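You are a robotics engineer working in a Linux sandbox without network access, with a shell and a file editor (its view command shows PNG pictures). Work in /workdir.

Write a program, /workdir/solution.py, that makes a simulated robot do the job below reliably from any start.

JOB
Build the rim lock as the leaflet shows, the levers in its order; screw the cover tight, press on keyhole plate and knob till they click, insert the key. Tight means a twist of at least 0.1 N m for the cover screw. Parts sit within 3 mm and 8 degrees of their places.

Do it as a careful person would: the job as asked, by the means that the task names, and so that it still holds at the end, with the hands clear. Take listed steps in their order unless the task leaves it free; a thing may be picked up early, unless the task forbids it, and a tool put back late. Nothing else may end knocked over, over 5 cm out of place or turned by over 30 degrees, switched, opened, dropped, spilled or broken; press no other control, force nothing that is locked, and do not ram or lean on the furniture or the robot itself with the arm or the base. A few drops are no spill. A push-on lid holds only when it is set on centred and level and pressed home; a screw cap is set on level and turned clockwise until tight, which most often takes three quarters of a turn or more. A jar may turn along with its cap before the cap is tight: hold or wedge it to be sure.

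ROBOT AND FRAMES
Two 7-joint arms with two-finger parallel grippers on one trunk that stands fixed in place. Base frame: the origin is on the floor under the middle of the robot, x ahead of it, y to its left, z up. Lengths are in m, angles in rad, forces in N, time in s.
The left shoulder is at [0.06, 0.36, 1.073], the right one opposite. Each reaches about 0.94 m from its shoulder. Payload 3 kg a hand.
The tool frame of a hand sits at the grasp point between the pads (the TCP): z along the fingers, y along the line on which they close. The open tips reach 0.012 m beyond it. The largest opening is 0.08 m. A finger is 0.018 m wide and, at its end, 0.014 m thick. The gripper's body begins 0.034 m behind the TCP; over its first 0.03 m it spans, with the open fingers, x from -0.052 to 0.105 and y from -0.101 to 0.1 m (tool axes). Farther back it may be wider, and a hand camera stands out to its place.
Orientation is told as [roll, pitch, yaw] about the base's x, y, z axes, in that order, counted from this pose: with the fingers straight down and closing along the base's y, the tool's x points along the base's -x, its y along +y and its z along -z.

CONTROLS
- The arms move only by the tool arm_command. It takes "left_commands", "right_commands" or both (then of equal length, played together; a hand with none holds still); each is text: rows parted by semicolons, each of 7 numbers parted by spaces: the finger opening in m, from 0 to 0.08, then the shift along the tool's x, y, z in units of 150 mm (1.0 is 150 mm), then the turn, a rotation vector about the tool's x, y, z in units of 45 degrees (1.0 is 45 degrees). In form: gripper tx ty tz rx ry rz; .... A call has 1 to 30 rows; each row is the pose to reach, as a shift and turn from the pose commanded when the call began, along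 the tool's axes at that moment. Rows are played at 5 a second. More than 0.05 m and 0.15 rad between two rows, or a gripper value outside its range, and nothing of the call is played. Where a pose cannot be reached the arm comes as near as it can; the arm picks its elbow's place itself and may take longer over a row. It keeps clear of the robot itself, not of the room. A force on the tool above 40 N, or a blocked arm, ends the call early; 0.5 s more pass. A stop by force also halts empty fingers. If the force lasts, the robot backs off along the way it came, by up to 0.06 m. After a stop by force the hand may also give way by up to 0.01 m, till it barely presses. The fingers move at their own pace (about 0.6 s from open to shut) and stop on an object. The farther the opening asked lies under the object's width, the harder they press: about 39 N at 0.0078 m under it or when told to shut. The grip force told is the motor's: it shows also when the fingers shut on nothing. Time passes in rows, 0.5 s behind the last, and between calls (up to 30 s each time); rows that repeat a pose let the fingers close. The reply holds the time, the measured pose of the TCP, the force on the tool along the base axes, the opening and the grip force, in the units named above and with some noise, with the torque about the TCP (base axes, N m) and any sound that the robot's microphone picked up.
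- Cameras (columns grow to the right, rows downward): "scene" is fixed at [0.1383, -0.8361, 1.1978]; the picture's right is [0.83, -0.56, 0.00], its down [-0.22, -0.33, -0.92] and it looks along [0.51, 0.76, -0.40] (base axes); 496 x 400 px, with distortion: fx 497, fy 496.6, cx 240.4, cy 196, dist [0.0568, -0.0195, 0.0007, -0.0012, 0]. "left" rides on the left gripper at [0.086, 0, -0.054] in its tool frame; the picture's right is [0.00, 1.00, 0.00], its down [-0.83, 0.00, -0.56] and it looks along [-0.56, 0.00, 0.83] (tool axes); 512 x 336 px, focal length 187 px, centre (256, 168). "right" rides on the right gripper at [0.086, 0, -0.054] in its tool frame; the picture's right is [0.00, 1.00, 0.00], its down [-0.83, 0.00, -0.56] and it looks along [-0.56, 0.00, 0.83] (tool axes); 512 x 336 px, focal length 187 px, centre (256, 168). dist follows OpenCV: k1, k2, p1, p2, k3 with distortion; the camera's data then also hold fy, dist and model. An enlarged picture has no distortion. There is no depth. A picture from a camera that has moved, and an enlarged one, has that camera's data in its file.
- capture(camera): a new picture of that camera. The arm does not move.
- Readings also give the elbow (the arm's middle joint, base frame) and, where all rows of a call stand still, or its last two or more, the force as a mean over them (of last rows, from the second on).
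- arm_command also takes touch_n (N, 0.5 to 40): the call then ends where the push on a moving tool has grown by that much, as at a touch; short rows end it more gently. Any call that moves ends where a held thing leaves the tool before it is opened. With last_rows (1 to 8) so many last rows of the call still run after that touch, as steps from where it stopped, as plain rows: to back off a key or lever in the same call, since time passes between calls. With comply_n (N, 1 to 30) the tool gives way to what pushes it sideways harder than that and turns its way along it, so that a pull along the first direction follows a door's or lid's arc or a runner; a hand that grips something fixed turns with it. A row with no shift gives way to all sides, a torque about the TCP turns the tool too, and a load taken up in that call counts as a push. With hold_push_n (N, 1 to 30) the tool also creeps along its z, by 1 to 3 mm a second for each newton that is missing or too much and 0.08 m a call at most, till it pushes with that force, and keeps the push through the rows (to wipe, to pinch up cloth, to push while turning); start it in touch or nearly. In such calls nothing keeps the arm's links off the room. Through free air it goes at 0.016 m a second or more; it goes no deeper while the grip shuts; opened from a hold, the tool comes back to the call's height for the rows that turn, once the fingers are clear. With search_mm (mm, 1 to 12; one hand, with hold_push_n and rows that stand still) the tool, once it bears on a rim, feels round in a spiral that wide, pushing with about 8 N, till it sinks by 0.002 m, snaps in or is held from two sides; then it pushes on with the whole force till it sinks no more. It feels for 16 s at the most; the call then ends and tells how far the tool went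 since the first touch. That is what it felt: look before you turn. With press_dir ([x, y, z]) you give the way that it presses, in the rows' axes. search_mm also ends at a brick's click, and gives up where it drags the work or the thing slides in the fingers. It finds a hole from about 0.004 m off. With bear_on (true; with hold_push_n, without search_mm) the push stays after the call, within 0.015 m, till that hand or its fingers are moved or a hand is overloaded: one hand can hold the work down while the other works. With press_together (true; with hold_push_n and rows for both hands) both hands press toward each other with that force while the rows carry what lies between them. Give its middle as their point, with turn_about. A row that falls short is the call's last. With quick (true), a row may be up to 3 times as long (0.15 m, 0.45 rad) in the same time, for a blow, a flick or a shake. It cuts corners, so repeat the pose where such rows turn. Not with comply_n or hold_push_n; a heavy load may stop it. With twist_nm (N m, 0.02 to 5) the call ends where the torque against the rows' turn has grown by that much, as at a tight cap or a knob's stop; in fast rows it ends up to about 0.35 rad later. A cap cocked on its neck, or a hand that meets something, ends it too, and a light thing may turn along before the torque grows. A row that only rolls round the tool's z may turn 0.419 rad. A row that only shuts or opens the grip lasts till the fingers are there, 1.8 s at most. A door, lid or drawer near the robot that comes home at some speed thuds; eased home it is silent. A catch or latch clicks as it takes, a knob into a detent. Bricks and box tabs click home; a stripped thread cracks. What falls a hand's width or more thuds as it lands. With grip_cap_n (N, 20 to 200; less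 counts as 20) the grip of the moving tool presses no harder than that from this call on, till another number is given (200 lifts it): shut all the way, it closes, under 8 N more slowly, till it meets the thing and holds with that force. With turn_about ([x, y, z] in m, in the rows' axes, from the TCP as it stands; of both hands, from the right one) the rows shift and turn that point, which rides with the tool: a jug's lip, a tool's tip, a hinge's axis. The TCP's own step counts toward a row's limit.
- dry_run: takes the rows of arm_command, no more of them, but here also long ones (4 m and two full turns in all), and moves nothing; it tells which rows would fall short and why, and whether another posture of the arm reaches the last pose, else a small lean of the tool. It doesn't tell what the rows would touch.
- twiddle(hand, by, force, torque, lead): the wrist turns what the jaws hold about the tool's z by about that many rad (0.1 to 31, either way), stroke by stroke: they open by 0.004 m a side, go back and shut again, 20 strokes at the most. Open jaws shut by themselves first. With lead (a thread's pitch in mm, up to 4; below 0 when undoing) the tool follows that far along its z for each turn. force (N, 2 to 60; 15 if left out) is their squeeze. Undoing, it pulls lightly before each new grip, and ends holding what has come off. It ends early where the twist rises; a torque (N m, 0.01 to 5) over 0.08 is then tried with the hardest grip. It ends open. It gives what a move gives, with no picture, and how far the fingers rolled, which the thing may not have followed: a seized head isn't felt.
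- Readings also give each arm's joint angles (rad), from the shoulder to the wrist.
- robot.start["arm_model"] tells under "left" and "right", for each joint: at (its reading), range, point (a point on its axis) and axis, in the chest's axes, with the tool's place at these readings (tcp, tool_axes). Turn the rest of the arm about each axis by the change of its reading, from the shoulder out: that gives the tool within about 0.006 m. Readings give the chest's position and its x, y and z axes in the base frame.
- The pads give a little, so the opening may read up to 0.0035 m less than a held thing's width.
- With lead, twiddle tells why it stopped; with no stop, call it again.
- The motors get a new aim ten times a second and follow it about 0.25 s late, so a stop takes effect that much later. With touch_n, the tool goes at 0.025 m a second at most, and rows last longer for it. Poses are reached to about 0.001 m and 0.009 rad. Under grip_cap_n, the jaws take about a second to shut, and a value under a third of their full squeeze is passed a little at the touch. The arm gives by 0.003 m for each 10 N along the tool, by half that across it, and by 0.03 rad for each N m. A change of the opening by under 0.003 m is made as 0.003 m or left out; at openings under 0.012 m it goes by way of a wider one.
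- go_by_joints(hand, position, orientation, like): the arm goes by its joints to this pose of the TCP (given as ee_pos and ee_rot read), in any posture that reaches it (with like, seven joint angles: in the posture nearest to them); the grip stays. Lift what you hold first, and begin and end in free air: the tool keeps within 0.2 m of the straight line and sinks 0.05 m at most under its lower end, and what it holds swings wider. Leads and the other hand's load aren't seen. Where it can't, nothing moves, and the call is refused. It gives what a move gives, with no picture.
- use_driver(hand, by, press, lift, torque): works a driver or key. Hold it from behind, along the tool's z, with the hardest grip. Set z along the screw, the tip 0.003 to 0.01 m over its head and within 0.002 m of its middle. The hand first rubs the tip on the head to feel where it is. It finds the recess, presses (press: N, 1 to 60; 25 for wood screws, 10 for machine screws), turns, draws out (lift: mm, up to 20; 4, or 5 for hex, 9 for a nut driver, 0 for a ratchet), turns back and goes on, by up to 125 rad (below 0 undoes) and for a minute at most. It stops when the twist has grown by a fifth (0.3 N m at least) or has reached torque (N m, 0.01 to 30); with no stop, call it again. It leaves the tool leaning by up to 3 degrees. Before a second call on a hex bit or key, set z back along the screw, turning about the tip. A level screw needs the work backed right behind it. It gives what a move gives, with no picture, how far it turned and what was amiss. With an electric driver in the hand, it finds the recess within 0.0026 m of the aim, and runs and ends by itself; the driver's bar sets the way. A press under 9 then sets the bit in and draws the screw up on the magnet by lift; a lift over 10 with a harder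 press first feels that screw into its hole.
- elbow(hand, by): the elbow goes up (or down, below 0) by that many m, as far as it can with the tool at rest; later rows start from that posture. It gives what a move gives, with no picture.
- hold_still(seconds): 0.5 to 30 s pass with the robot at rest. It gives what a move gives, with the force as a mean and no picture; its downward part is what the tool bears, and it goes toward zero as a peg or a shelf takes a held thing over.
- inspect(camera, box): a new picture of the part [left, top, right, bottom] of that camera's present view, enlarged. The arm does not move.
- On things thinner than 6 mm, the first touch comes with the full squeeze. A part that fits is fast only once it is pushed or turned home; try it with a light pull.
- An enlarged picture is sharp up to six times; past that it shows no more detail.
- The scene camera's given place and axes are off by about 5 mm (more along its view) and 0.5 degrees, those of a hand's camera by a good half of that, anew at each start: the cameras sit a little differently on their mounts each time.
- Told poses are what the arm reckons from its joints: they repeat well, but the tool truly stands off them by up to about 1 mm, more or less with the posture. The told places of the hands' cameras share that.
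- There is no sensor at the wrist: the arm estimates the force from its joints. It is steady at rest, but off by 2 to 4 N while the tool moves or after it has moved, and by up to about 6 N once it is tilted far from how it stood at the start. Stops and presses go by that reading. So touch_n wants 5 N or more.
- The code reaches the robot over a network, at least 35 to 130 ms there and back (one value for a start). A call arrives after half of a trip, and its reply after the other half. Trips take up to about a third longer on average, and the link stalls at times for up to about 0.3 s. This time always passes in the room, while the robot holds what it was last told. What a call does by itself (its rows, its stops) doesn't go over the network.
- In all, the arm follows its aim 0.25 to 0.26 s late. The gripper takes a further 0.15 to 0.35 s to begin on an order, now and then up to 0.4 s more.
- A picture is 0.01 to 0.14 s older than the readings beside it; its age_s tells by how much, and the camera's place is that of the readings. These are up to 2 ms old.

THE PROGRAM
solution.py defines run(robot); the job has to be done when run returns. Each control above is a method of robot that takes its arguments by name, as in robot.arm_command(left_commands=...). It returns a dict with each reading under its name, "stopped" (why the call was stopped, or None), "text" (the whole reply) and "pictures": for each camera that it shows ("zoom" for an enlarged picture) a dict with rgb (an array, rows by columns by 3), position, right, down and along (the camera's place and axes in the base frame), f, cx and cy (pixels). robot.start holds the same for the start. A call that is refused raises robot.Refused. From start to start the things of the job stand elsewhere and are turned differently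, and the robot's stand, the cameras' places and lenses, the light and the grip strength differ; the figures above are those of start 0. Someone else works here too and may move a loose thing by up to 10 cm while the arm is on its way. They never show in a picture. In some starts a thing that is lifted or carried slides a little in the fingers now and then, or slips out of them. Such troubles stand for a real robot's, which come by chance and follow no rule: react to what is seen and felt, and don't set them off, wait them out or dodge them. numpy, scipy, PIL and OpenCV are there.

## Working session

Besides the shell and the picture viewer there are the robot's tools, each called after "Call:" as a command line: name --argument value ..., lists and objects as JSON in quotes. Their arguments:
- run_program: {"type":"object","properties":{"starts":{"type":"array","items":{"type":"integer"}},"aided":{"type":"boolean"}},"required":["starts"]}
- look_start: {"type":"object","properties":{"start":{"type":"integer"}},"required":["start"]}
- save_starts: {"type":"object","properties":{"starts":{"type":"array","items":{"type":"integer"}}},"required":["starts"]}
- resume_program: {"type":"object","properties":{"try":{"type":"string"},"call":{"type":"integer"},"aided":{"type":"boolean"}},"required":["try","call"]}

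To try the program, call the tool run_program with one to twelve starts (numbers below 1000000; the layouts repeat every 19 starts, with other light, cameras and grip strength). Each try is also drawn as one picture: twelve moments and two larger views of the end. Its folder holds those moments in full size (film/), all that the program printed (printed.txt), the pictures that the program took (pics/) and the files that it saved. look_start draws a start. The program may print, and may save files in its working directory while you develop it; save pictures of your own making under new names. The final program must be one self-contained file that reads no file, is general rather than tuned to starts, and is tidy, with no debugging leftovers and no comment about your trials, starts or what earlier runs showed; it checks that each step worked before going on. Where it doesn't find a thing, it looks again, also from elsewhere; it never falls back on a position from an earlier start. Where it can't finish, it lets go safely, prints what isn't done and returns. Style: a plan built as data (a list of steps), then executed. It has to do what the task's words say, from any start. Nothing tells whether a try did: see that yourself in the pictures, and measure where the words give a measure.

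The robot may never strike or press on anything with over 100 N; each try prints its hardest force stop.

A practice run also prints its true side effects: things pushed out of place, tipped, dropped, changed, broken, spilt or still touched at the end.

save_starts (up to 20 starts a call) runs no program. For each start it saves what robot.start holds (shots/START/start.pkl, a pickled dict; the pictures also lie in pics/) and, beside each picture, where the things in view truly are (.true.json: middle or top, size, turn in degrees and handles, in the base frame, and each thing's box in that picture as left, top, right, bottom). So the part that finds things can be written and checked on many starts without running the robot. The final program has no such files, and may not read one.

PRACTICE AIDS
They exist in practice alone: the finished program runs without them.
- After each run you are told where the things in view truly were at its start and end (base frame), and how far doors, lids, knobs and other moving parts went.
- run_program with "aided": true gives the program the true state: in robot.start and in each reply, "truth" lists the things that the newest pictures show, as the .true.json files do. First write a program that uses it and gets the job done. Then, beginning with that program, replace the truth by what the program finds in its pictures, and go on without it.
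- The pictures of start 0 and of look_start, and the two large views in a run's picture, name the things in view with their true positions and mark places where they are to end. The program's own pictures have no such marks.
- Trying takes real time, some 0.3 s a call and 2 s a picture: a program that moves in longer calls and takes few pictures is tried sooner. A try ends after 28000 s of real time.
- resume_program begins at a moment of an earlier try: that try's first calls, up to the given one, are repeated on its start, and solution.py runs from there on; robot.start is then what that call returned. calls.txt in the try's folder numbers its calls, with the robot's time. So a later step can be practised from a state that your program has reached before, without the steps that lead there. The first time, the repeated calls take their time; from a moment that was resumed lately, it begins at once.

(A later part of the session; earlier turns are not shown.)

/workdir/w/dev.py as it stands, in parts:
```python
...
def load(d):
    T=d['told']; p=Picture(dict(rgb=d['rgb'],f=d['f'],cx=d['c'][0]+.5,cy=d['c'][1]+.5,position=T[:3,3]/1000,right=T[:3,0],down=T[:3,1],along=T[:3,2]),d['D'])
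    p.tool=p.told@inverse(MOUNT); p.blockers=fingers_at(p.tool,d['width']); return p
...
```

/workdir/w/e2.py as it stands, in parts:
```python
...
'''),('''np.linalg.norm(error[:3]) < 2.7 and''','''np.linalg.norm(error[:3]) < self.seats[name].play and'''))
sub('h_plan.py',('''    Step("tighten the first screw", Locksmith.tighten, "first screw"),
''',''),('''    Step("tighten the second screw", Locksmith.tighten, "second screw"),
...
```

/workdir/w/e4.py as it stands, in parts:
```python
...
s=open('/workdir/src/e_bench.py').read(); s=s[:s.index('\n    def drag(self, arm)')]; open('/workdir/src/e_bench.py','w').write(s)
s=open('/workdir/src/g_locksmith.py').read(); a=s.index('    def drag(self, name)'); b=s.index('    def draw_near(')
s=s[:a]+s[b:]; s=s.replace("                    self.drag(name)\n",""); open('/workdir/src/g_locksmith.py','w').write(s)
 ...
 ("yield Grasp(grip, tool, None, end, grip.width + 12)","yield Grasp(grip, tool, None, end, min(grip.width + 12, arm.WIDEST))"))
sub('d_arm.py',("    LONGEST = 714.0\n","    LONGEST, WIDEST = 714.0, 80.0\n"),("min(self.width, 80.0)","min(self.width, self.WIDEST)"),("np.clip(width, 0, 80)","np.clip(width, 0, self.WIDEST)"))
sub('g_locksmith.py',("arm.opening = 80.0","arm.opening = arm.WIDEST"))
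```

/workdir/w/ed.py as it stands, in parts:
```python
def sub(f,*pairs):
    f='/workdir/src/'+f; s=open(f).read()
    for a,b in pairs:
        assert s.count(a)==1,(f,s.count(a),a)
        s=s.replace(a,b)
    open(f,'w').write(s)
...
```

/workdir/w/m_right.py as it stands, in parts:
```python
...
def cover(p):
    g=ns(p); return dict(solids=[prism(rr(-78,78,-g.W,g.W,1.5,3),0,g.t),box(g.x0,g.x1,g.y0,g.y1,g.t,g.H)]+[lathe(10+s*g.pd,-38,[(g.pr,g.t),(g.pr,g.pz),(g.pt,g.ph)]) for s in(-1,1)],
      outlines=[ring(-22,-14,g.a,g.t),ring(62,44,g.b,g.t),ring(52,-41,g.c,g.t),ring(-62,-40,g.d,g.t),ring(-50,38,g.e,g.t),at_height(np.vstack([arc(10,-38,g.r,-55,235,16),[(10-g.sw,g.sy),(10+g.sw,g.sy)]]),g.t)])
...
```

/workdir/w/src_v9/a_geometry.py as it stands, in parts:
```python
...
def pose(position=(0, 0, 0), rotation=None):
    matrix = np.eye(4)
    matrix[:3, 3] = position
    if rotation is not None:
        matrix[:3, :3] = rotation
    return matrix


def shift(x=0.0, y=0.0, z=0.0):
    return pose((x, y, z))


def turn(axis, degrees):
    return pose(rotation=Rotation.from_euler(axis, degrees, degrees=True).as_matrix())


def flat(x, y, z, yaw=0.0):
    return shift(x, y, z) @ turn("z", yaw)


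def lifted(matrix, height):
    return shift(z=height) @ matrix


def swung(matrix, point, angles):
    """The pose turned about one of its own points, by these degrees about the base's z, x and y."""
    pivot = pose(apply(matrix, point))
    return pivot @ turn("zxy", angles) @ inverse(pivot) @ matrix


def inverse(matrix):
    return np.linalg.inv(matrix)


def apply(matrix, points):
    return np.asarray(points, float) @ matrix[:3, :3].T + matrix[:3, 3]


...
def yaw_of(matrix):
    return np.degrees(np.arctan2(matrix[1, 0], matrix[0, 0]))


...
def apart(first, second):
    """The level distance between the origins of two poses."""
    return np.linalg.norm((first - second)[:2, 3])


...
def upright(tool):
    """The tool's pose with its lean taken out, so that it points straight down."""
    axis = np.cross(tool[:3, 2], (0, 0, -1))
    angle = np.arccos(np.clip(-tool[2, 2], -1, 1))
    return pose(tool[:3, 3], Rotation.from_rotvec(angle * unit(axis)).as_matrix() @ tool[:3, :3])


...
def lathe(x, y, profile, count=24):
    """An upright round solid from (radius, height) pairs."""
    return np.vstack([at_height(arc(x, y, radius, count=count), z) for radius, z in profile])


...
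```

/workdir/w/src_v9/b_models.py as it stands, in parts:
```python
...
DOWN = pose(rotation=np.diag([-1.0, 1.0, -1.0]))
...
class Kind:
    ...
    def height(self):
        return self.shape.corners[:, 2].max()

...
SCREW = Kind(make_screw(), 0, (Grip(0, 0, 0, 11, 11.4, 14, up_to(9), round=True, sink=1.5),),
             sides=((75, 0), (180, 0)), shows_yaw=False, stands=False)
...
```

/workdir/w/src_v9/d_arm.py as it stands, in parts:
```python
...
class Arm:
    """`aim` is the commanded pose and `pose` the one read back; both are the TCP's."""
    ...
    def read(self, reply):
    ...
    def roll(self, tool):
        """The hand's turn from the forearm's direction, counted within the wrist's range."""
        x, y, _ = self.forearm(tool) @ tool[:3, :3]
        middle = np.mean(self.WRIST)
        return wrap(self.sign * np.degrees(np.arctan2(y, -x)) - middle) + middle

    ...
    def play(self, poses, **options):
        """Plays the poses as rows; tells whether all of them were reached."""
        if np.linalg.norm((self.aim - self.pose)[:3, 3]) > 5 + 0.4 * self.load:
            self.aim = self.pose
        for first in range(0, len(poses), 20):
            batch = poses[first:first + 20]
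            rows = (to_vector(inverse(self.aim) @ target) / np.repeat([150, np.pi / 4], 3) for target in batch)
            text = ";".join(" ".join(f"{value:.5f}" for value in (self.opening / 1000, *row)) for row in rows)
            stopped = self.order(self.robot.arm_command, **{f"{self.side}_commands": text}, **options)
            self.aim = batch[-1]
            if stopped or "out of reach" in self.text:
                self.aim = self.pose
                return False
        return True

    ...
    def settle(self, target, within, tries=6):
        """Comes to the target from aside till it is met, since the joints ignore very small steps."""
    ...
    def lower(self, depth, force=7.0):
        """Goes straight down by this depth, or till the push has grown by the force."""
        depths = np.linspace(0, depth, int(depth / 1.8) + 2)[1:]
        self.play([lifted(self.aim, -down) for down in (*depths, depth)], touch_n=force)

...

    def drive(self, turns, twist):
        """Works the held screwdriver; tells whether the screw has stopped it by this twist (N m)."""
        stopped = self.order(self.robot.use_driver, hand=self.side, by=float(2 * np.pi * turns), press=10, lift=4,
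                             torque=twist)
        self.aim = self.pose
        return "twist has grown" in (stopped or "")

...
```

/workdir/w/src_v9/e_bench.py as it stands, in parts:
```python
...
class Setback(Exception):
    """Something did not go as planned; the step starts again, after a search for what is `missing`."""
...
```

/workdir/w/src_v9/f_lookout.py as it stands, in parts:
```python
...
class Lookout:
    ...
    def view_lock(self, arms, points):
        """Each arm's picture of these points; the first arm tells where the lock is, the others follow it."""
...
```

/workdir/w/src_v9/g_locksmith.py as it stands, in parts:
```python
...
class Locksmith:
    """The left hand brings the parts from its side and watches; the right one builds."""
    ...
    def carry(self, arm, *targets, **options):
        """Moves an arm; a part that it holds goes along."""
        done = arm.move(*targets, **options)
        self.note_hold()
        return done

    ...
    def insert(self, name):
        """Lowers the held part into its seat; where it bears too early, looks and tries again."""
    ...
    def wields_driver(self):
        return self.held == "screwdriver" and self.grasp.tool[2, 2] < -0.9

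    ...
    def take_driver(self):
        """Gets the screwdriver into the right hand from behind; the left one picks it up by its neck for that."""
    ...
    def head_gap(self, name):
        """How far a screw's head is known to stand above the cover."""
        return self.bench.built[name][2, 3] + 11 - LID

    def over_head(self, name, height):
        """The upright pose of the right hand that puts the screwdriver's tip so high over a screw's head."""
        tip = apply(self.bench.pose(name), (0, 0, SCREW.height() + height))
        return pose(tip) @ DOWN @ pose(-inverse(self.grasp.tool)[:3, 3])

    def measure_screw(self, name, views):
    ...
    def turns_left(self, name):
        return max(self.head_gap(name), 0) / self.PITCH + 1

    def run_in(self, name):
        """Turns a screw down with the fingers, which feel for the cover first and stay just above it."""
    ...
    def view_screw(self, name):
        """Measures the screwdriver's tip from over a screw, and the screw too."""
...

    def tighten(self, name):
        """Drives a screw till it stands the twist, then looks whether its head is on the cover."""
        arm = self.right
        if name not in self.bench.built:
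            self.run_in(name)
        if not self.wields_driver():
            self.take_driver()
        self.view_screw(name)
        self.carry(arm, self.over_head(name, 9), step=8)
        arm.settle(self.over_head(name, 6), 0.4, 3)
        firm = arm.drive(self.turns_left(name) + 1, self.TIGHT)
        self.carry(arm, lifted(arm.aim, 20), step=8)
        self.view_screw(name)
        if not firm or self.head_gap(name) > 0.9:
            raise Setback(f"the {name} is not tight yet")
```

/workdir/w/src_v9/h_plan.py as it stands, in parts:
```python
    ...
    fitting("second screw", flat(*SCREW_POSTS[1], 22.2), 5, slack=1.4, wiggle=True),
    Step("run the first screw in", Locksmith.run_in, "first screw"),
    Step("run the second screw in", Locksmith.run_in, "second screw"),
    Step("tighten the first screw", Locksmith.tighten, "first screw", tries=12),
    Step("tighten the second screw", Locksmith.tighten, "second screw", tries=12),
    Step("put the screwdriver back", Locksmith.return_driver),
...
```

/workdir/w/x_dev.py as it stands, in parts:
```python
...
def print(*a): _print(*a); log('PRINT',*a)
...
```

```bash
cd /workdir; grep -n -A12 "^def make_screw" src/b_models.py; grep -n "^LEVER\b" -A6 src/b_models.py; cat w/st.py; cat src/e_bench.py; python3 - <<'E'
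import pickle,cv2,numpy as np
ims=[]
for n in (126,130):
    d=pickle.load(open('/workdir/runs/041_start71/fit%03d.pkl'%n,'rb'))
    ims.append(np.hstack([cv2.imdecode(p['rgb'],1)[:,:,::-1] for p in d['pics']]))
cv2.imwrite('/workdir/w/v.png',np.vstack(ims))
E
```

```text
142:def make_screw():
143-    return Shape([lathe(0, 0, [(1.5, 0), (2.95, 1.5), (2.95, 11)]), lathe(0, 0, [(5.5, 11), (5.5, 13.7), (4.38, 15)])],
144-                 [loop(at_height(arc(0, 0, 3.1), 15))], spacing=0.7)
145-
146-
147-def make_plate():
148-    holes = (keyhole(0, 0), arc(-9, 0, 1.95, count=12), arc(9, 0, 1.95, count=12))
149-    return Shape([prism(rounded(-14, 14, -17, 11, 8), 0, 6)],
150-                 [rim for hole in holes for rim in opening(hole, 0, 6)])
151-
152-
153-def make_rose():
154-    return Shape([lathe(0, 0, [(17, 0), (17, 6.2), (14.5, 8.2), (10, 9)], 32)], opening(arc(0, 0, 6.15), 0, 9))
--
187:def make_screwdriver():
188-    """It stands on its tip; its colour changes at three bands."""
189-    profiles = ([(0.6, 0), (3, 3.2), (3, 106)], [(4, 102), (9.5, 103.3), (12.3, 106.3), (13.2, 111), (11.8, 125)],
190-                [(11.6, 119), (15, 143), (15.9, 156), (16.2, 195), (14.7, 199.5), (10.5, 202.8), (3, 204.5)])
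191-    ring = np.vstack([arc(0, 0, 1), (1, 0)])
192-    bands = [(at_height(radius * ring, z), at_height(ring, 0))
193-             for radius, z in ((3.02, 15.5), (12.7, 126.5), (16.2, 188.3))]
194-    return Shape([lathe(0, 0, profile) for profile in profiles], bands, spacing=1.5)
195-
196-
197-LEANING = turn("y", 30) @ turn("z", -90) @ turn("x", 90)
198-LEVER_ICONS = ((120, 257, 0), (187, 257, 0), (-147.7, 169.3, 0), (-80.7, 169.3, 0), (-13.7, 169.3, 0))
199-
319:LEVER = Kind(make_lever(), 360, (Grip(20, 0, 90, 26, 0.6, 3, up_to(6), sink=1.8),),
320-             spares=(*(Grip(x, 0, 90, 26, 0.6, 3, up_to(36, 6), sink=1.8) for x in (20, 46, 55)),
321-                     *(Grip(27, y, 0, 70, tips, 3, up_to(36, 6), sink=1.8) for tips in (0.6, 1.7) for y in (0, 7, -7))))
322-SCREW = Kind(make_screw(), 0, (Grip(0, 0, 0, 11, 11.4, 14, up_to(9), round=True, sink=1.5),),
323-             sides=((75, 0), (180, 0)), shows_yaw=False, stands=False)
324-DRIVER = Kind(make_screwdriver(), 0, (Grip(0, 0, 0, 25, 108, 117, round=True),
325-                                      Grip(0, 0, 0, 6, 78, 87, round=True)),
from dev import *
class FR: start={f'{s}_{k}':v for s in('left','right') for k,v in dict(ee_rot=[0,0,0],ee_pos=[.6,0,1],gripper_width=.08,wrist_force=[0,0,0]).items()}; Refused=RuntimeError
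def state(r,i):
    st=pickle.load(open(rundir(r)+'/state%02d.pkl'%i,'rb')); w=Locksmith(FR); w.bench.loose.update(st['loose']); w.bench.built.update(st['built']); w.lever_order=st['order']; w.lookout.tints=st['tints']
    for s in PLAN:
        if s.skill is Locksmith.fit: w.seats[s.arguments[0]]=s.arguments[1]
        if s.skill is Locksmith.fit_lever and w.lever_order: w.seats[w.lever_order[s.arguments[0]]]=s.arguments[1]
    return w
def top(b,k=0.75,extra=(),label=''):
    r=Relief(b.bodies()+list(extra),0.0); h=r.heights[int(80/r.cell):int(530/r.cell),int(170/r.cell):int(1200/r.cell)]*r.STEP
    im=cv2.applyColorMap(np.clip(np.sqrt(h)*28,0,255).astype(np.uint8),cv2.COLORMAP_TURBO)[::-1,::-1]
    im=cv2.resize(im,None,fx=k*r.cell,fy=k*r.cell,interpolation=cv2.INTER_AREA); cv2.putText(im,label,(4,16),0,.55,(255,255,255),1); return im
if __name__=='__main__':
    T=[top(state(a.split(':')[0],int(a.split(':')[1])).bench,label=a) for a in sys.argv[1:]]
    show(pad([pad(T[i:i+2],1) for i in range(0,len(T),2)],0),1560)
from d_arm import *

# ----------------------------------------------------------------------------
# What is known of the things on the bench, and which grasps that leaves
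# ----------------------------------------------------------------------------


class Setback(Exception):
    """Something did not go as planned; the step starts again, after a search for what is `missing`."""

    def __init__(self, reason, missing=None):
        super().__init__(reason)
        self.missing = missing


class Relief:
    """A height map of the table and the bodies on it, each widened by the margin, or narrowed."""

    CORNER, EXTENT, STEP = np.array([450.0, -750.0]), np.array([750.0, 1500.0]), 0.05

    def __init__(self, bodies, margin):
        self.cell = max(0.2, margin / 4)
        self.heights = np.zeros((self.EXTENT / self.cell).astype(int), np.uint16)
        brush = 1 + int(2 * margin / self.cell)
        solids = [apply(place, solid) for shape, place in bodies for solid in shape.volumes]
        for solid in sorted(solids, key=lambda corners: corners[:, 2].max()):
            outline = cv2.convexHull(np.ascontiguousarray(self.cells(solid)[:, ::-1]))
            top = int(max(solid[:, 2].max() - TABLE, 0) / self.STEP)
            cv2.fillConvexPoly(self.heights, outline, top)
            cv2.polylines(self.heights, [outline], True, top, max(brush, 1))
        if margin < 0:
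            self.heights = cv2.erode(self.heights, np.ones((-brush, -brush), np.uint8))

    def cells(self, points):
        return np.rint((points[..., :2] - self.CORNER) / self.cell).astype(np.int32)

    def clearance(self, points):
        """How far the points could sink before one of them touches."""
        cells = np.clip(self.cells(points), 0, np.array(self.heights.shape) - 1)
        return (points[..., 2] - TABLE - self.STEP * self.heights[cells[..., 0], cells[..., 1]]).min(-1)

    def settled(self, shape, place, way=(0, 0, 1)):
        """The pose moved along the way till the shape rests on what is under it; None if it can't lie there."""
        gaps = self.clearance(apply(place, shape.points)[:, None, None] + at_height(arc(0, 0, 1, count=4), 0)[:, None])
        gaps = gaps.max(1)
        near = gaps[gaps > -5]
        if len(near) < 0.7 * len(gaps) or near.min() > 6:
            return None
        return pose(-near.min() * np.divide(way, way[2])) @ place


@dataclass
class Grasp:
    """`tool` is the tool's pose in the part's frame; the part goes from `source` to `target`."""
    grip: Grip
    tool: np.ndarray
    source: np.ndarray
    target: np.ndarray
    opening: float

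    def lean(self):
        return tilt_of(self.tool @ DOWN)

    def is_under(self, tool):
        """Whether a hand in this pose is turned about as the grasp needs it."""
        return np.abs(to_vector(inverse(tool) @ self.source @ self.tool)[3:]).max() < 0.2


class Bench:
    """`loose` holds poses in the base frame, `built` the poses of fitted parts in the case."""

    def __init__(self):
        self.loose, self.built = {}, {}

    def pose(self, name):
        return self.loose["case"] @ self.built[name] if name in self.built else self.loose[name]

    def kind(self, name):
        return CLOSED_CASE if name == "case" and "cover" in self.built else KINDS[name]

    def carrier_of(self, name):
        """The rack, the tray or the case, if this thing rests on one of them."""
        if name in self.built:
            return "case"
        middle = apply(self.loose[name], KINDS[name].shape.middle)
        for carrier in ("rack", "tray"):
            if carrier in self.loose and 5 < self.loose[name][2, 3] - TABLE < 18:
                below = apply(inverse(self.loose[carrier]), [middle]) * (1, 1, 0) + (0, 0, 1)
                if KINDS[carrier].shape.contains(below)[0]:
                    return carrier
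        return None

    def load_of(self, name):
        """The things that ride on this one."""
        return [part for part in (*self.loose, *self.built) if self.carrier_of(part) == name]

    def put(self, name, place):
        """Notes a thing's new pose; what rides on it goes along."""
        for part in set(self.load_of(name)) & set(self.loose):
            self.loose[part] = place @ inverse(self.loose[name]) @ self.loose[part]
        self.loose[name] = place

    def bodies(self, *without):
        return [(KINDS[name].shape, self.pose(name))
                for name in (*self.loose, *self.built) if name not in without]

    def ground_of(self, name):
        """The relief of all that this thing might lie on."""
        return Relief(self.bodies(name, *self.load_of(name)), 0.0)


class Planner:
    """Finds grasps of one part that the arms reach and the other things leave room for."""

    FRONT, MIDDLE = 575.0, flat(680, 20, TABLE)
    RELEASE = 2.4
    ROOMY, TIGHT, BRUSHING = 1.5, 0.0, -1.0
    COSTS = {ROOMY: 0, TIGHT: 10, BRUSHING: 100}

    def __init__(self, bench, name):
        self.bench, self.name = bench, name
        self.kind, others = KINDS[name], bench.bodies(name)
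        self.relief = lru_cache(maxsize=None)(lambda margin: Relief(others, margin))

    def has_room(self, arm, tool, openings, margin):
        """Whether the hand can come straight down to this pose."""
        least = 0.2 if margin > 0 else -0.6
        return (arm.reaches(tool) and arm.reaches(lifted(tool, 60))
                and all(self.relief(margin).clearance(apply(tool, finger_points(opening))) > least
                        for opening in openings)
                and self.relief(3.0).clearance(apply(tool, PALM_SKIN)) > 2.5)

    def lies_free(self, place):
        """Whether the part could lie in this pose on the bare table."""
        points = apply(place, self.kind.shape.points)
        return self.relief(3.0).clearance(points) > -1.5 and points[:, 0].min() > self.FRONT - 15

    def easiest(self, arm, place, tool, openings, margin):
        """Among the part's alike poses, the handiest that leaves the hand room."""
        places = sorted(self.kind.alike(place), key=lambda alike: arm.strain(alike @ tool))
        return next((alike for alike in places if self.has_room(arm, alike @ tool, openings, margin)), None)

    def holds(self, arm, place, grips):
        """The ways to hold the part as (grip, tool pose, margin), the plainest first."""
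        ranked = []
        for rank, grip in enumerate(grips):
            for flip, lean in product((0, 180), grip.leans):
                tool = grip.tool(flip, lean)
                strain = min(arm.strain(alike @ tool) for alike in self.kind.alike(place)[::3])
                cost = 8 * rank / max(len(grips) - 1, 1) + max(lean, -2.5 * lean) + strain / 15
                ranked += [(cost + extra, grip, tool, margin) for margin, extra in self.COSTS.items()]
        return [row[1:] for row in sorted(ranked, key=lambda row: row[0])]

    def grasps(self, arm, source, target, grips=None):
        """The grasps with which this arm can take the part from source to target; None is anywhere."""
        if grips is None:
            grips = self.kind.grips if source is None else self.kind.grips_at(source)
        place = next(place for place in (target, source, self.MIDDLE) if place is not None)
        for grip, tool, margin in self.holds(arm, place, grips):
            end = None
            if target is not None:
                end = self.easiest(arm, target, tool, [grip.width, grip.width + self.RELEASE], margin)
                if end is None:
                    continue
            if source is None:
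                yield Grasp(grip, tool, None, end, min(grip.width + 12, arm.WIDEST))
                continue
            for gap in (12, 7, 4) if margin > 0 else (7, 4, self.RELEASE):
                start = self.easiest(arm, source, tool, [grip.width, grip.width + gap], margin)
                if start is not None:
                    yield Grasp(grip, tool, start, end, min(grip.width + gap, arm.WIDEST))
                    break

    def suits(self, grasp, rest):
        """Whether a hand that holds the part so could leave it on a bare table in this resting pose."""
        if tilt_of(rest @ grasp.tool @ DOWN) > 37:
            return False
        fingers, palm = (apply(grasp.tool, points) for points in (finger_points(grasp.grip.width + 3), PALM_SKIN))
        return (apply(rest, fingers)[:, 2].min() > 0.3 and apply(rest, palm)[:, 2].min() > 2.6
                and not self.kind.shape.hides(fingers, 1e4 * rest[2, :3]).any())

    def free_place(self, rest, *holds):
        """A pose on the bare table with much room round it, which is good for each (arm, grasp) of the holds."""
        relief, shape = self.relief(3.0), self.kind.shape
        room = relief.cell * cv2.distanceTransform((relief.heights == 0).astype(np.uint8), cv2.DIST_L2, 3)
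        outline, shifts = shape.points[::1 + len(shape.points) // 80], grid((100, 10), (200, 10))
        moves, ranked = np.array([pose(move) for move in shifts]), []
        for yaw in range(-180, 180, 15):
            place = self.MIDDLE @ turn("z", yaw) @ shift(*-apply(rest, shape.middle)[:2]) @ rest
            points = apply(place, outline) + shifts[:, None]
            cells = relief.cells(points)
            gaps = np.minimum(room[cells[..., 0], cells[..., 1]], points[..., 0] - self.FRONT).min(1)
            good = np.flatnonzero(gaps > 3)
            for arm, grasp in holds:
                good = good[arm.stretch(moves[good] @ place @ grasp.tool) < arm.LONGEST]
                good = good[relief.clearance(apply(place @ grasp.tool, PALM_SKIN[::16]) + shifts[good, None]) > 2.5]
            merits = np.minimum(gaps, 30) - 0.05 * np.linalg.norm(shifts, axis=1) - 0.03 * abs(wrap(yaw + 90))
            ranked += [(merits[i], moves[i] @ place) for i in good[np.argsort(-merits[good])[:15]]]
        for _, place in sorted(ranked, key=lambda row: -row[0]):
            places = [self.easiest(arm, place, grasp.tool, [grasp.grip.width + 12], self.ROOMY) for arm, grasp in holds]
            if all(place is not None for place in places):
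                return places[0]
        return None

    def suited(self, arm, source, target, lying, rests):
        """Grasps on the part as it is `lying` that suit the resting poses: a few for each way the pads face."""
        faced = Counter()
        for grasp in chain(*(self.grasps(arm, source, target, self.kind.grips_at(lying, spare))
                             for spare in (False, True))):
            facing = tuple(np.rint(grasp.tool[:3, 1]))
            if faced[facing] < 2 and all(self.suits(grasp, rest) for rest in rests):
                faced[facing] += 1
                yield grasp

    def hand_over(self, giver, taker, source, target, rest):
        """A grasp with which one arm lays the part in a resting pose where the other can take it further.

        That is to the target; a part that can stand is only stood upright if it rests on its side.
        """
        if not is_toppled(rest):
            taking = (replace(grasp, tool=inverse(rest) @ grasp.tool) for grasp in self.grasps(taker, None, target)
                      if self.kind.stands and self.suits(grasp, pose()))
        elif self.kind.stands:
            taking = self.suited(taker, None, None, rest, [rest, self.kind.righted(rest)])
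        else:
            taking = self.suited(taker, None, target, rest, [rest])
        taking = list(islice(taking, 2))
        rests = [self.kind.grounded(source), rest] if is_toppled(source) else [rest]
        for grasp in self.suited(giver, source, None, source, rests) if taking else ():
            for other in taking:
                grasp.target = self.free_place(rest, (giver, grasp), (taker, other))
                if grasp.target is not None:
                    return grasp
        return None

    def slide(self, arm, distance):
        """A grasp that slides the thing toward the arm, by as much of the distance as there is room for."""
        source = self.bench.pose(self.name)
        relief = Relief(self.bench.bodies(self.name, *self.bench.load_of(self.name)), 4.0)
        toward = pose(unit((arm.shoulder - apply(source, self.kind.shape.middle)) * (1, 1, 0)))
        moves = sorted(product(np.arange(distance, 0, -4.0), (0, 12, -12, 25, -25, 45, -45)),
                       key=lambda move: -move[0] * np.cos(np.radians(move[1])))
        grasps = list(islice(self.grasps(arm, source, None, self.kind.handles), 12))
        for (length, angle), grasp in product(moves, grasps):
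            points = apply(source, np.vstack([self.kind.shape.points + (0, 0, 1.5),
                                              apply(grasp.tool, finger_points(grasp.opening)[::4])]))
            move = length * (turn("z", angle) @ toward)[:3, 3]
            if all(relief.clearance(points + share * move) > 0 for share in (1, 0.75, 0.5, 0.25)):
                grasp.target = pose(move) @ source
                return grasp
        return None
```

View /workdir/w/v.png

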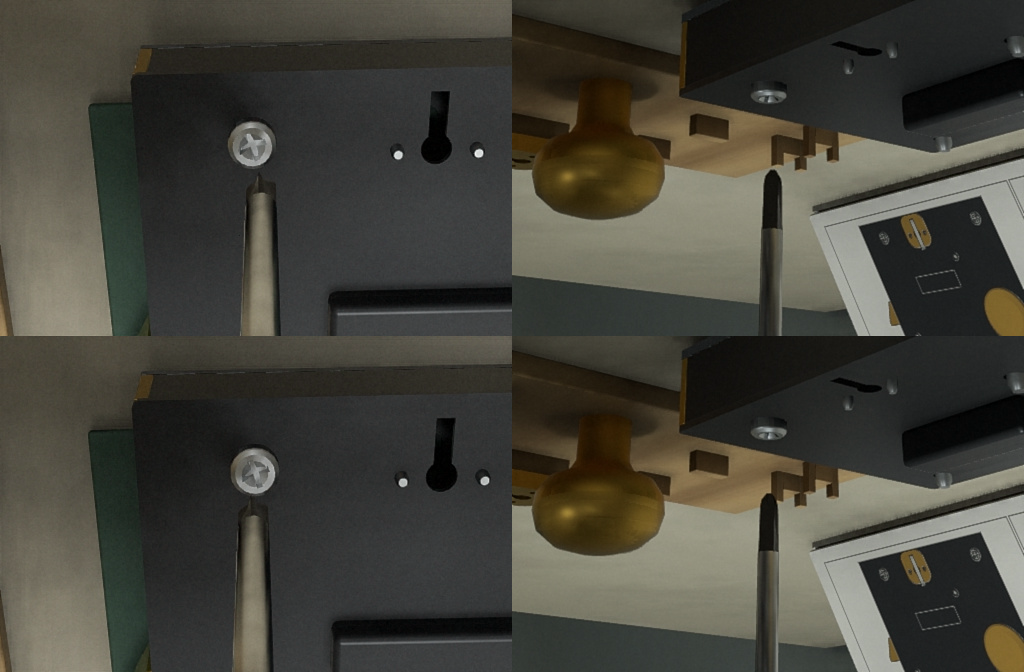

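```bash
cd /workdir; python3 - <<'E'
import pickle,sys,numpy as np
sys.path.insert(0,'src')
from h_plan import *
st=pickle.load(open('runs/041_start71/state20.pkl','rb'))
print(st['n'],st['held'],st['homes'].keys())
st['n']=663; st['holder']='right'; st['held']='screwdriver'
st['grasp']=dict(tool=shift(z=-4)@Locksmith.HOLDS['right'][0],source=st['loose']['screwdriver'],target=st['loose']['screwdriver'],opening=48)
st['homes']['screwdriver']=st['loose']['screwdriver']
st['arms'][0]['opening']=80; st['arms'][1]['opening']=0
pickle.dump(st,open('runs/041_start71/state50.pkl','wb'))
E
sed -n 660,672p runs/041_start71/calls.txt | cut -c1-150
cat > w/x_twist.py <<'E'
def after(w):
    arm,name=w.right,'first screw'
    def mom():
        o=w.robot.hold_still(seconds=0.5); arm.read(o); return np.array(o['right_moment']),np.array(o['right_wrist_force'])
    def tip(): return (arm.pose@inverse(w.grasp.tool))[:3,3]-apply(w.bench.pose(name),(0,0,15))
    def rep(s): print(s,'tip',tip().round(1),'yaw %.1f'%yaw_of(arm.pose@DOWN),'M,F',*mom(),arm.text.split('stopped')[-1][:80] if 'stopped' in arm.text else '')
    for name in ('first screw','second screw'):
        w.view_screw(name)
        head=apply(w.bench.pose(name),(0,0,15))
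        def at(h,yaw):
            t=w.grasp.tool
            return pose(head+(0,0,h))@turn('z',yaw-yaw_of(upright(t)@DOWN))@t
        w.carry(arm,at(8,15),step=8); arm.settle(at(3,10),0.4,3); arm.play([at(3,5),at(3,0),at(3,0)]); rep('over')
        arm.lower(7,6); rep('down')
        for k in range(5):
            a=arm.aim
            poses=[pose(head)@turn('z',-d)@pose(-head)@a for d in np.arange(2,41,2)]
            ok=arm.play(poses,hold_push_n=10,twist_nm=0.25); t=arm.text
            print([l for l in t.split('\n') if 'stopped' in l or 'heard' in l]); rep('turn %s'%ok)
            if not ok: break
        w.lookout.view_lock((arm,w.left),apply(w.bench.pose(name),lathe(0,0,[(10,8),(10,35)])))
        if name=='first screw':
            for k in range(8):
                a=arm.aim
                arm.play(2*[pose(head)@turn('z',-2)@pose(-head)@a],hold_push_n=10); print([l for l in arm.text.split('\n') if 'stopped' in l or 'heard' in l]); rep('more')
        w.carry(arm,lifted(arm.aim,20),step=8); rep('up')
    w.view_screw(name)
    w.stand_back=lambda:None
E
python3 dev.py 0 041_start71 50 w/x_twist.py
```

```text
639 None dict_keys(['rack', 'case', 'follower', 'latch', 'snib', 'spring', 'bolt', 'link', 'red lever', 'yellow lever', 'green lever', 'blue lever', 'white lever', 'cover', 'first screw', 'second screw'])
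660 1138.0 s arm_command
661 1141.4 s arm_command
662 1145.7 s arm_command
663 1146.9 s arm_command
664 1147.0 s inspect
665 1147.0 s inspect
666 1147.7 s inspect
667 1147.8 s inspect
668 1149.8 s arm_command
669 1151.0 s arm_command
670 1152.2 s arm_command
671 1215.0 s use_driver
672 1216.4 s arm_command
2486 lines
resume 041_start71 call 663
```

Call:
resume_program --try "041_start71" --call 663 --aided true

```text
start 71: the program crashed; ended at 1207 s after 45 calls; force stops 1, the hardest at 40 N; side effects: rl driver is still touched; picture: runs/042_start71/film.png
truly, at the start (base frame, m): rim lock case middle [0.808, -0.062, 0.758], turned -88.0 degrees; dead bolt middle [0.836, 0.154, 0.75], turned -66.0 degrees; red lever middle [0.664, 0.118, 0.757], turned -88.0 degrees; yellow lever middle [0.717, 0.224, 0.757], turned -88.0 degrees; green lever middle [0.606, 0.115, 0.757], turned -88.0 degrees; blue lever middle [0.659, 0.222, 0.757], turned -88.0 degrees; white lever middle [0.722, 0.12, 0.757], turned -88.0 degrees; bevelled latch middle [0.906, 0.244, 0.749], turned -89.0 degrees; brass follower middle [0.683, 0.378, 0.75], turned -82.0 degrees; latch spring middle [0.835, -0.223, 0.759], turned -89.0 degrees; copper link middle [0.791, -0.25, 0.758], turned -89.0 degrees; snib slide middle [0.836, -0.279, 0.758], turned -89.0 degrees; black lock cover middle [0.677, -0.433, 0.746], turned -112.0 degrees; square spindle middle [0.669, -0.216, 0.773], turned -89.0 degrees; brass rose middle [0.605, 0.22, 0.752], turned -88.0 degrees; long door key middle [0.672, -0.288, 0.786], turned -89.0 degrees
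truly, at the end (base frame, m): rim lock case middle [0.768, -0.077, 0.758], turned -89.0 degrees; dead bolt middle [0.755, -0.095, 0.756], turned -89.0 degrees; red lever middle [0.754, -0.082, 0.75], turned -89.0 degrees; yellow lever middle [0.754, -0.082, 0.753], turned -90.0 degrees; green lever middle [0.754, -0.082, 0.756], turned -89.0 degrees; blue lever middle [0.755, -0.082, 0.759], turned -89.0 degrees; white lever middle [0.754, -0.082, 0.762], turned -89.0 degrees; bevelled latch middle [0.793, -0.114, 0.755], turned -90.0 degrees; brass follower middle [0.8, -0.027, 0.756], turned -89.0 degrees; latch spring middle [0.789, -0.049, 0.75], turned 91.0 degrees; copper link middle [0.791, -0.048, 0.756], turned -88.0 degrees; snib slide middle [0.823, -0.102, 0.756], turned -89.0 degrees; black lock cover middle [0.768, -0.077, 0.773], turned -89.0 degrees; square spindle middle [0.661, -0.217, 0.773], turned -89.0 degrees; brass rose middle [0.605, 0.22, 0.752], turned -88.0 degrees; long door key middle [0.664, -0.29, 0.786], turned -89.0 degrees
REPLAY OFF [ -2.6  114.2   -0.51]
REPLAY OFF [  -2.37  114.27 -152.9 ]
over tip [-1.  -0.2  2.4] yaw 0.2 M,F [ 0.03 -0.07 -0.06] [-0.9 -1.2  0.3] 
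down tip [-1.1  0.1 -2.1] yaw 0.3 M,F [0.01 0.13 0.15] [-0.6 -1.4  5. ] 
[]
turn True tip [-0.7 -0.5 -2.2] yaw -39.8 M,F [-0.12  0.25 -0.06] [-1.4 -0.7  8.6] 
[]
turn True tip [-0.4 -0.5 -3.3] yaw -80.0 M,F [-0.09  0.2   0.  ] [-1.  -1.5  8.6] 
['stopped in row 12 (right hand): the torque grew by the amount asked; the commanded pose is now the measured one']
turn False tip [-0.7 -0.5 -3.3] yaw -101.5 M,F [0.07 0.11 0.02] [ 0.2 -2.2  0.5] 
[]
more tip [ 0.6  0.3 -3.1] yaw -103.6 M,F [-0.09  0.29  0.16] [-1.2 -2.1  9.1] 
[]
more tip [ 0.7  0.1 -3.1] yaw -105.5 M,F [-0.09  0.12  0.12] [-0.4 -1.7  8.5] 
[]
more tip [ 0.5  0.1 -3.1] yaw -107.5 M,F [-0.12  0.29  0.18] [-0.4 -1.8  9. ] 
[]
more tip [ 0.4  0.3 -3.1] yaw -109.3 M,F [-0.13  0.25  0.16] [-0.7 -1.7  8.7] 
[]
more tip [ 0.5  0.4 -3.1] yaw -111.4 M,F [-0.19  0.19  0.2 ] [-0.6 -1.5  7.6] 
[]
more tip [ 0.5  0.5 -3.1] yaw -113.1 M,F [-0.03  0.19  0.2 ] [-0.4 -2.  10.2] 
[]
more tip [ 0.4  0.5 -3.1] yaw -115.3 M,F [-0.06  0.22  0.17] [-0.1 -2.5  9.5] 
[]
more tip [ 0.6  0.4 -3. ] yaw -117.3 M,F [0.1  0.14 0.13] [-0.1 -2.5  9.6] 
up tip [ 0.2 -0.1 11.4] yaw -117.9 M,F [-0.02  0.18 -0.03] [ 0.7 -0.8 -1. ] 
Traceback (most recent call last):
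  File "solution.py", line 2474, in run
    if 'after' in globals(): after(w)
                             ~~~~~^^^
  File "solution.py", line 2486, in after
    w.view_screw(name)
    ~~~~~~~~~~~~^^^^^^
  File "solution.py", line 2321, in view_screw
    self.travel(arm, self.over_head(name, 16))
    ~~~~~~~~~~~^^^^^^^^^^^^^^^^^^^^^^^^^^^^^^^
  File "solution.py", line 1785, in travel
    raise Setback(f"the {arm.side} arm was stopped on its way")
<run_path>.Setback: the right arm was stopped on its way
```

```bash
cd /workdir; tail -22 runs/042_start71/log.txt | cut -c1-420; grep "END\|real" runs/042_start71/log.txt | cut -c1-200
```

```text
PRINT more tip [ 0.4  0.3 -3.1] yaw -109.3 M,F [-0.13  0.25  0.16] [-0.7 -1.7  8.7] 
  #697 arm_com r rows=2 {'hold_push_n': 10} p=[ 731.8 -128.9  942.1] w=29.0 F=[-0.1 -1.7  7.8] t=1191 stops so far: 1, the hardest at 40 N
PRINT []
  #698 hold_st r rows=1 {'seconds': 0.5} p=[ 731.9 -129.1  942.1] w=29.0 F=[-0.6 -1.5  7.6] t=1192 left_mean force: [0.36, 0.49, -0.68] | right_mean force: [-0.55, -1.63, 7.84] | stops so far: 1, the hardest at 40 N
PRINT more tip [ 0.5  0.4 -3.1] yaw -111.4 M,F [-0.19  0.19  0.2 ] [-0.6 -1.5  7.6] 
  #699 arm_com r rows=2 {'hold_push_n': 10} p=[ 732.3 -129.1  942.1] w=29.0 F=[-0.8 -1.2  9.7] t=1193 stops so far: 1, the hardest at 40 N
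PRINT []
  #700 hold_st r rows=1 {'seconds': 0.5} p=[ 731.6 -129.   942.1] w=29.0 F=[-0.4 -2.  10.2] t=1194 left_mean force: [-0.35, -0.34, 0.32] | right_mean force: [-0.5, -2.2, 9.96] | stops so far: 1, the hardest at 40 N
PRINT more tip [ 0.5  0.5 -3.1] yaw -113.1 M,F [-0.03  0.19  0.2 ] [-0.4 -2.  10.2] 
  #701 arm_com r rows=2 {'hold_push_n': 10} p=[ 731.9 -129.   942.1] w=29.0 F=[-0.1 -2.   7.9] t=1195 stops so far: 1, the hardest at 40 N
PRINT []
  #702 hold_st r rows=1 {'seconds': 0.5} p=[ 731.7 -128.9  942.1] w=29.0 F=[-0.1 -2.5  9.5] t=1196 left_mean force: [-0.72, 0.36, -0.59] | right_mean force: [-0.2, -2.62, 9.03] | stops so far: 1, the hardest at 40 N
PRINT more tip [ 0.4  0.5 -3.1] yaw -115.3 M,F [-0.06  0.22  0.17] [-0.1 -2.5  9.5] 
  #703 arm_com r rows=2 {'hold_push_n': 10} p=[ 731.8 -129.4  942.2] w=29.0 F=[ 0.1 -2.  10.4] t=1197 stops so far: 1, the hardest at 40 N
PRINT []
  #704 hold_st r rows=1 {'seconds': 0.5} p=[ 731.6 -129.   942.2] w=29.0 F=[-0.1 -2.5  9.6] t=1198 left_mean force: [-1.37, 1.15, -0.81] | right_mean force: [0.16, -2.48, 9.72] | stops so far: 1, the hardest at 40 N
PRINT more tip [ 0.6  0.4 -3. ] yaw -117.3 M,F [0.1  0.14 0.13] [-0.1 -2.5  9.6] 
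  #705 arm_com r rows=4  p=[ 731.4 -129.5  956.6] w=29.0 F=[ 0.6 -0.9 -1. ] t=1200 stops so far: 1, the hardest at 40 N
  #706 hold_st r rows=1 {'seconds': 0.5} p=[ 731.3 -129.4  956.5] w=29.0 F=[ 0.7 -0.8 -1. ] t=1201 left_mean force: [-1.33, 0.77, -0.56] | right_mean force: [0.74, -0.82, -1.0] | stops so far: 1, the hardest at 40 N
PRINT up tip [ 0.2 -0.1 11.4] yaw -117.9 M,F [-0.02  0.18 -0.03] [ 0.7 -0.8 -1. ] 
  #707 arm_com l rows=16  p=[578.8 428.5 930.4] w=80.1 F=[-1.3  0.1  0.7] t=1204 left_mean force: [-1.07, 0.52, 0.53] | right_mean force: [0.35, -0.97, 0.0] | stops so far: 1, the hardest at 40 N
  #708 arm_com r rows=20  p=[ 730.6 -122.6  961.9] w=29.0 F=[ 0.9 -0.9 -0.2] t=1206 right hand out of reach, approached as far as the arm can: row 5 (row 5: joint 7 at its end (1 is at the shoulder); short by 0.003 m and 0.122 rad) | stops so far: 1, the hardest at 40 N
```

```bash
cd /workdir; cp -r src w/src_v9b; python3 - <<'E'
import sys; sys.path.insert(0,'w')
from ed import *
sub('d_arm.py',('''        for first in range(0, len(poses), 20):
            batch = poses[first:first + 20]
''','''        size = 30 if "twist_nm" in options else 20
        for first in range(0, len(poses), size):
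            batch = poses[first:first + size]
'''),
('''    def drive(self, turns, twist):
        """Works the held screwdriver; tells whether the screw has stopped it by this twist (N m)."""
''','''    def is_held_up(self, head, degrees, step, twist):
        """Pushes on a screw's head and turns clockwise round it; tells whether this twist (N m) has ended that."""
        self.play([swung(self.aim, apply(inverse(self.aim), head), (-angle, 0, 0))
                   for angle in range(step, degrees + 1, step)], hold_push_n=10, twist_nm=twist)
        return "torque grew" in self.text

    def drive(self, turns, twist):
        """Works the held screwdriver by feel; tells whether the screw has stopped it by this twist (N m)."""
'''))
E
grep -n -A8 "^def swung\|^def upright\|^def yaw_of\|^def lifted\|^def level_frame" src/a_geometry.py; grep -n -A22 "    def rests\|    def grips_at\|    def grounded\|    def righted\|    def alike" src/b_models.py | head -120
```

```text
36:def lifted(matrix, height):
37-    return shift(z=height) @ matrix
38-
39-
40:def swung(matrix, point, angles):
41-    """The pose turned about one of its own points, by these degrees about the base's z, x and y."""
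42-    pivot = pose(apply(matrix, point))
43-    return pivot @ turn("zxy", angles) @ inverse(pivot) @ matrix
44-
45-
46-def inverse(matrix):
47-    return np.linalg.inv(matrix)
48-
--
63:def yaw_of(matrix):
64-    return np.degrees(np.arctan2(matrix[1, 0], matrix[0, 0]))
65-
66-
67-def tilt_of(matrix):
68-    return np.degrees(np.arccos(np.clip(matrix[2, 2], -1, 1)))
69-
70-
71-def is_toppled(matrix):
--
84:def upright(tool):
85-    """The tool's pose with its lean taken out, so that it points straight down."""
86-    axis = np.cross(tool[:3, 2], (0, 0, -1))
87-    angle = np.arccos(np.clip(-tool[2, 2], -1, 1))
88-    return pose(tool[:3, 3], Rotation.from_rotvec(angle * unit(axis)).as_matrix() @ tool[:3, :3])
89-
90-
91-def unit(vectors):
92-    return vectors / np.maximum(np.linalg.norm(vectors, axis=-1, keepdims=True), 1e-9)
280:    def grounded(self, place):
281-        return lifted(place, -self.shape.bottom(place))
282-
283:    def rests(self):
284-        """The poses in which it may lie on the plane z = 0, the upright one first."""
285-        return [pose(), *(self.grounded(turn("x", tilt) @ turn("z", spin)) for tilt, spin in self.sides)]
286-
287:    def righted(self, place):
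288-        """The nearest pose on the plane z = 0 from which the toppled thing falls onto its base."""
289-        axis = unit(np.cross(place[2, :3], (0, 0, 1)))
290-        return self.grounded(from_vector(np.r_[0, 0, 0, np.radians(self.tips_back) * axis]))
291-
292:    def grips_at(self, place, spare=False):
293-        """The grips, or the spares, on the thing as it lies in this pose."""
294-        grips = self.spares if spare else self.grips
295-        if not is_toppled(place):
296-            return [grip for grip in grips if not is_toppled(grip.rest)]
297-        return [side for grip in grips for side in grip.toppled(self.grounded(place))]
298-
299:    def alike(self, place):
300-        """The poses that are the same as this one."""
301-        return [place @ turn("z", yaw) for yaw in np.arange(0, 360, 360 if is_toppled(place) else self.period or 15)]
302-
303-    def nearest(self, place, other):
304-        """Of the poses that are the same as this one, the one that is turned most like the other."""
305-        angle = yaw_of(inverse(place) @ other)
306-        return place @ turn("z", self.period * round(angle / self.period) if self.period else angle)
307-
308-
309-def round_pin(x, width, tips, level):
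310-    return tuple(Grip(x, 0, across, width, tips, level, up_to(33), round=True) for across in range(0, 180, 15))
311-
312-
313-def end_to_end(x, height):
314-    """A grip on the top and the underside of a part that lies on its side."""
315-    return Grip(x, -height / 2, 90, height, -7, 0, rest=turn("x", 90))
316-
317-
318-LEVER_COLOURS = ("red", "yellow", "green", "blue", "white")
319-LEVER = Kind(make_lever(), 360, (Grip(20, 0, 90, 26, 0.6, 3, up_to(6), sink=1.8),),
320-             spares=(*(Grip(x, 0, 90, 26, 0.6, 3, up_to(36, 6), sink=1.8) for x in (20, 46, 55)),
321-                     *(Grip(27, y, 0, 70, tips, 3, up_to(36, 6), sink=1.8) for tips in (0.6, 1.7) for y in (0, 7, -7))))
```

```bash
cd /workdir; python3 - <<'E'
import sys; sys.path.insert(0,'w')
from ed import *
sub('g_locksmith.py',('''    def over_head(self, name, height):
        """The upright pose of the right hand that puts the screwdriver's tip so high over a screw's head."""
        tip = apply(self.bench.pose(name), (0, 0, SCREW.height() + height))
        return pose(tip) @ DOWN @ pose(-inverse(self.grasp.tool)[:3, 3])
''','''    def head_of(self, name):
        return apply(self.bench.pose(name), (0, 0, SCREW.height()))

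    def over_head(self, name, height, yaw=0.0):
        """The pose of the right hand that stands the screwdriver upright, its tip so high over a screw's head."""
        tool = self.grasp.tool
        return pose(self.head_of(name)) @ flat(0, 0, height, yaw - yaw_of(upright(tool) @ DOWN)) @ tool
'''),
('''    def tighten(self, name):
        """Drives a screw till it stands the twist, then looks whether its head is on the cover."""
        arm = self.right
        if name not in self.bench.built:
            self.run_in(name)
        if not self.wields_driver():
            self.take_driver()
        self.view_screw(name)
        self.carry(arm, self.over_head(name, 9), step=8)
        arm.settle(self.over_head(name, 6), 0.4, 3)
        firm = arm.drive(self.turns_left(name) + 1, self.TIGHT)
        self.carry(arm, lifted(arm.aim, 20), step=8)
        self.view_screw(name)
        if not firm or self.head_gap(name) > 0.9:
            raise Setback(f"the {name} is not tight yet")
''','''    def drive_by_sight(self, name):
        """Drives a screw half a turn at a time; tells whether the twist has stopped the hand twice running."""
        arm, head, depth = self.right, self.head_of(name), 7 + max(self.head_gap(name), 0)
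        over = self.over_head(name, 3, 110 - arm.roll(self.over_head(name, 3)))
        for _ in range(int(2 * self.turns_left(name)) + 1):
            self.carry(arm, lifted(over, 5), step=8)
            arm.settle(over, 0.4, 3)
            arm.lower(depth, 6)
            firm = arm.is_held_up(head, 180, 6, self.TIGHT) and arm.is_held_up(head, 30, 3, self.TIGHT)
            self.carry(arm, lifted(arm.aim, depth + 5), step=8)
            if firm:
                return True
        return False

    def drive_by_feel(self, name):
        arm = self.right
        self.carry(arm, self.over_head(name, 9), step=8)
        arm.settle(self.over_head(name, 6), 0.4, 3)
        firm = arm.drive(self.turns_left(name) + 1, self.TIGHT)
        firm = firm and apart(arm.pose @ inverse(self.grasp.tool), self.bench.pose(name)) < 3
        self.carry(arm, lifted(arm.aim, 20), step=8)
        return firm

    def tighten(self, name):
        """Drives a screw till it stands the twist, then looks whether its head is on the cover."""
        if name not in self.bench.built:
            self.run_in(name)
        if not self.wields_driver():
            self.take_driver()
        self.view_screw(name)
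        for drive in (self.drive_by_sight, self.drive_by_feel):
            firm = drive(name)
            self.view_screw(name)
            if firm and self.head_gap(name) < 0.9:
                return
        raise Setback(f"the {name} is not tight yet")
'''))
sub('h_plan.py',('"first screw", tries=12)','"first screw")'),('"second screw", tries=12)','"second screw")'))
E
grep -n -A4 "^def apart\|^def flat" src/a_geometry.py
cat > w/x_twist.py <<'E'
_held=Arm.is_held_up
def is_held_up(arm,head,degrees,step,twist):
    y0=yaw_of(arm.pose@DOWN); t0=time.time(); r=_held(arm,head,degrees,step,twist)
    print('held',r,'turned %.0f'%(y0-yaw_of(arm.pose@DOWN)),'tip',((arm.pose@inverse(W[0].grasp.tool))[:3,3]-head).round(1),'real %.0f'%(time.time()-t0),[l[:40] for l in arm.text.split('\n') if 'heard' in l or 'stopped' in l]); return r
Arm.is_held_up=is_held_up
W=[]
def after(w):
    arm=w.right; W.append(w); w.stand_back=lambda:None
    w.drive_by_feel=lambda n:False
    w.view_screw('first screw')
    head=w.head_of('first screw')
    for tw in (0.06,0.1,0.15):
        w.carry(arm,w.over_head('first screw',16,130)); y0=yaw_of(arm.pose@DOWN)
        arm.play([swung(arm.aim,apply(inverse(arm.aim),head),(-a,0,0)) for a in range(6,121,6)],twist_nm=tw)
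        print('air',tw,'turned %.0f'%(y0-yaw_of(arm.pose@DOWN)))
    for name in ('first screw','second screw'):
        try: w.tighten(name)
        except Setback as e: print(e)
        print(name,w.head_gap(name),'real',round(time.time()-T0))
E
python3 dev.py 0 041_start71 50 w/x_twist.py
```

```text
32:def flat(x, y, z, yaw=0.0):
33-    return shift(x, y, z) @ turn("z", yaw)
34-
35-
36-def lifted(matrix, height):
--
75:def apart(first, second):
76-    """The level distance between the origins of two poses."""
77-    return np.linalg.norm((first - second)[:2, 3])
78-
79-
2508 lines
resume 041_start71 call 663
```

Call:
resume_program --try "041_start71" --call 663 --aided true

```text
start 71: the program ran to its end; ended at 1229 s after 50 calls; force stops 0; side effects: rl driver is still touched; picture: runs/043_start71/film.png
truly, at the start (base frame, m): rim lock case middle [0.808, -0.062, 0.758], turned -88.0 degrees; dead bolt middle [0.836, 0.154, 0.75], turned -66.0 degrees; red lever middle [0.664, 0.118, 0.757], turned -88.0 degrees; yellow lever middle [0.717, 0.224, 0.757], turned -88.0 degrees; green lever middle [0.606, 0.115, 0.757], turned -88.0 degrees; blue lever middle [0.659, 0.222, 0.757], turned -88.0 degrees; white lever middle [0.722, 0.12, 0.757], turned -88.0 degrees; bevelled latch middle [0.906, 0.244, 0.749], turned -89.0 degrees; brass follower middle [0.683, 0.378, 0.75], turned -82.0 degrees; latch spring middle [0.835, -0.223, 0.759], turned -89.0 degrees; copper link middle [0.791, -0.25, 0.758], turned -89.0 degrees; snib slide middle [0.836, -0.279, 0.758], turned -89.0 degrees; black lock cover middle [0.677, -0.433, 0.746], turned -112.0 degrees; square spindle middle [0.669, -0.216, 0.773], turned -89.0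 degrees; brass rose middle [0.605, 0.22, 0.752], turned -88.0 degrees; long door key middle [0.672, -0.288, 0.786], turned -89.0 degrees
truly, at the end (base frame, m): rim lock case middle [0.768, -0.077, 0.758], turned -89.0 degrees; dead bolt middle [0.755, -0.095, 0.756], turned -89.0 degrees; bevelled latch middle [0.794, -0.114, 0.755], turned -89.0 degrees; brass follower middle [0.8, -0.027, 0.756], turned -89.0 degrees; snib slide middle [0.824, -0.102, 0.756], turned -89.0 degrees; black lock cover middle [0.768, -0.077, 0.773], turned -88.0 degrees; square spindle middle [0.661, -0.217, 0.773], turned -89.0 degrees; brass rose middle [0.605, 0.22, 0.752], turned -88.0 degrees; long door key middle [0.664, -0.29, 0.786], turned -89.0 degrees; cover screw middle [0.727, -0.016, 0.765], turned -74.0 degrees; cover screw middle [0.729, -0.13, 0.765], turned -104.0 degrees; keyhole plate middle [0.73, -0.286, 0.759], turned -89.0 degrees; brass door knob middle [0.729, -0.222, 0.77], turned -89.0 degrees; cross screwdriver middle [0.725, -0.012, 0.892], turned 79.0 degrees; lever board middle [0.661, 0.17, 0.748], turned -88.0 degrees; rubber mat middle [0.807, -0.063, 0.741], turned -88.0 degrees
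REPLAY OFF [ -2.6  114.2   -0.51]
REPLAY OFF [  -2.37  114.27 -152.9 ]
air 0.06 turned 6
air 0.1 turned 119
air 0.15 turned 119
held True turned 64 tip [-1.1  0.2 -3.5] real 19 ['stopped in row 12 (right hand): the torq']
held True turned 4 tip [-1.3  0.5 -3.5] real 6 ['stopped in row 3 (right hand): the torqu']
first screw 0.4159889168643076 real 111
held True turned 44 tip [-0.7 -0.6 -3.5] real 15 ['stopped in row 8 (right hand): the torqu']
held True turned 3 tip [-0.6 -0.5 -3.5] real 7 ['stopped in row 3 (right hand): the torqu']
second screw 0.09510256393900818 real 184
end 06:38 184 s
```

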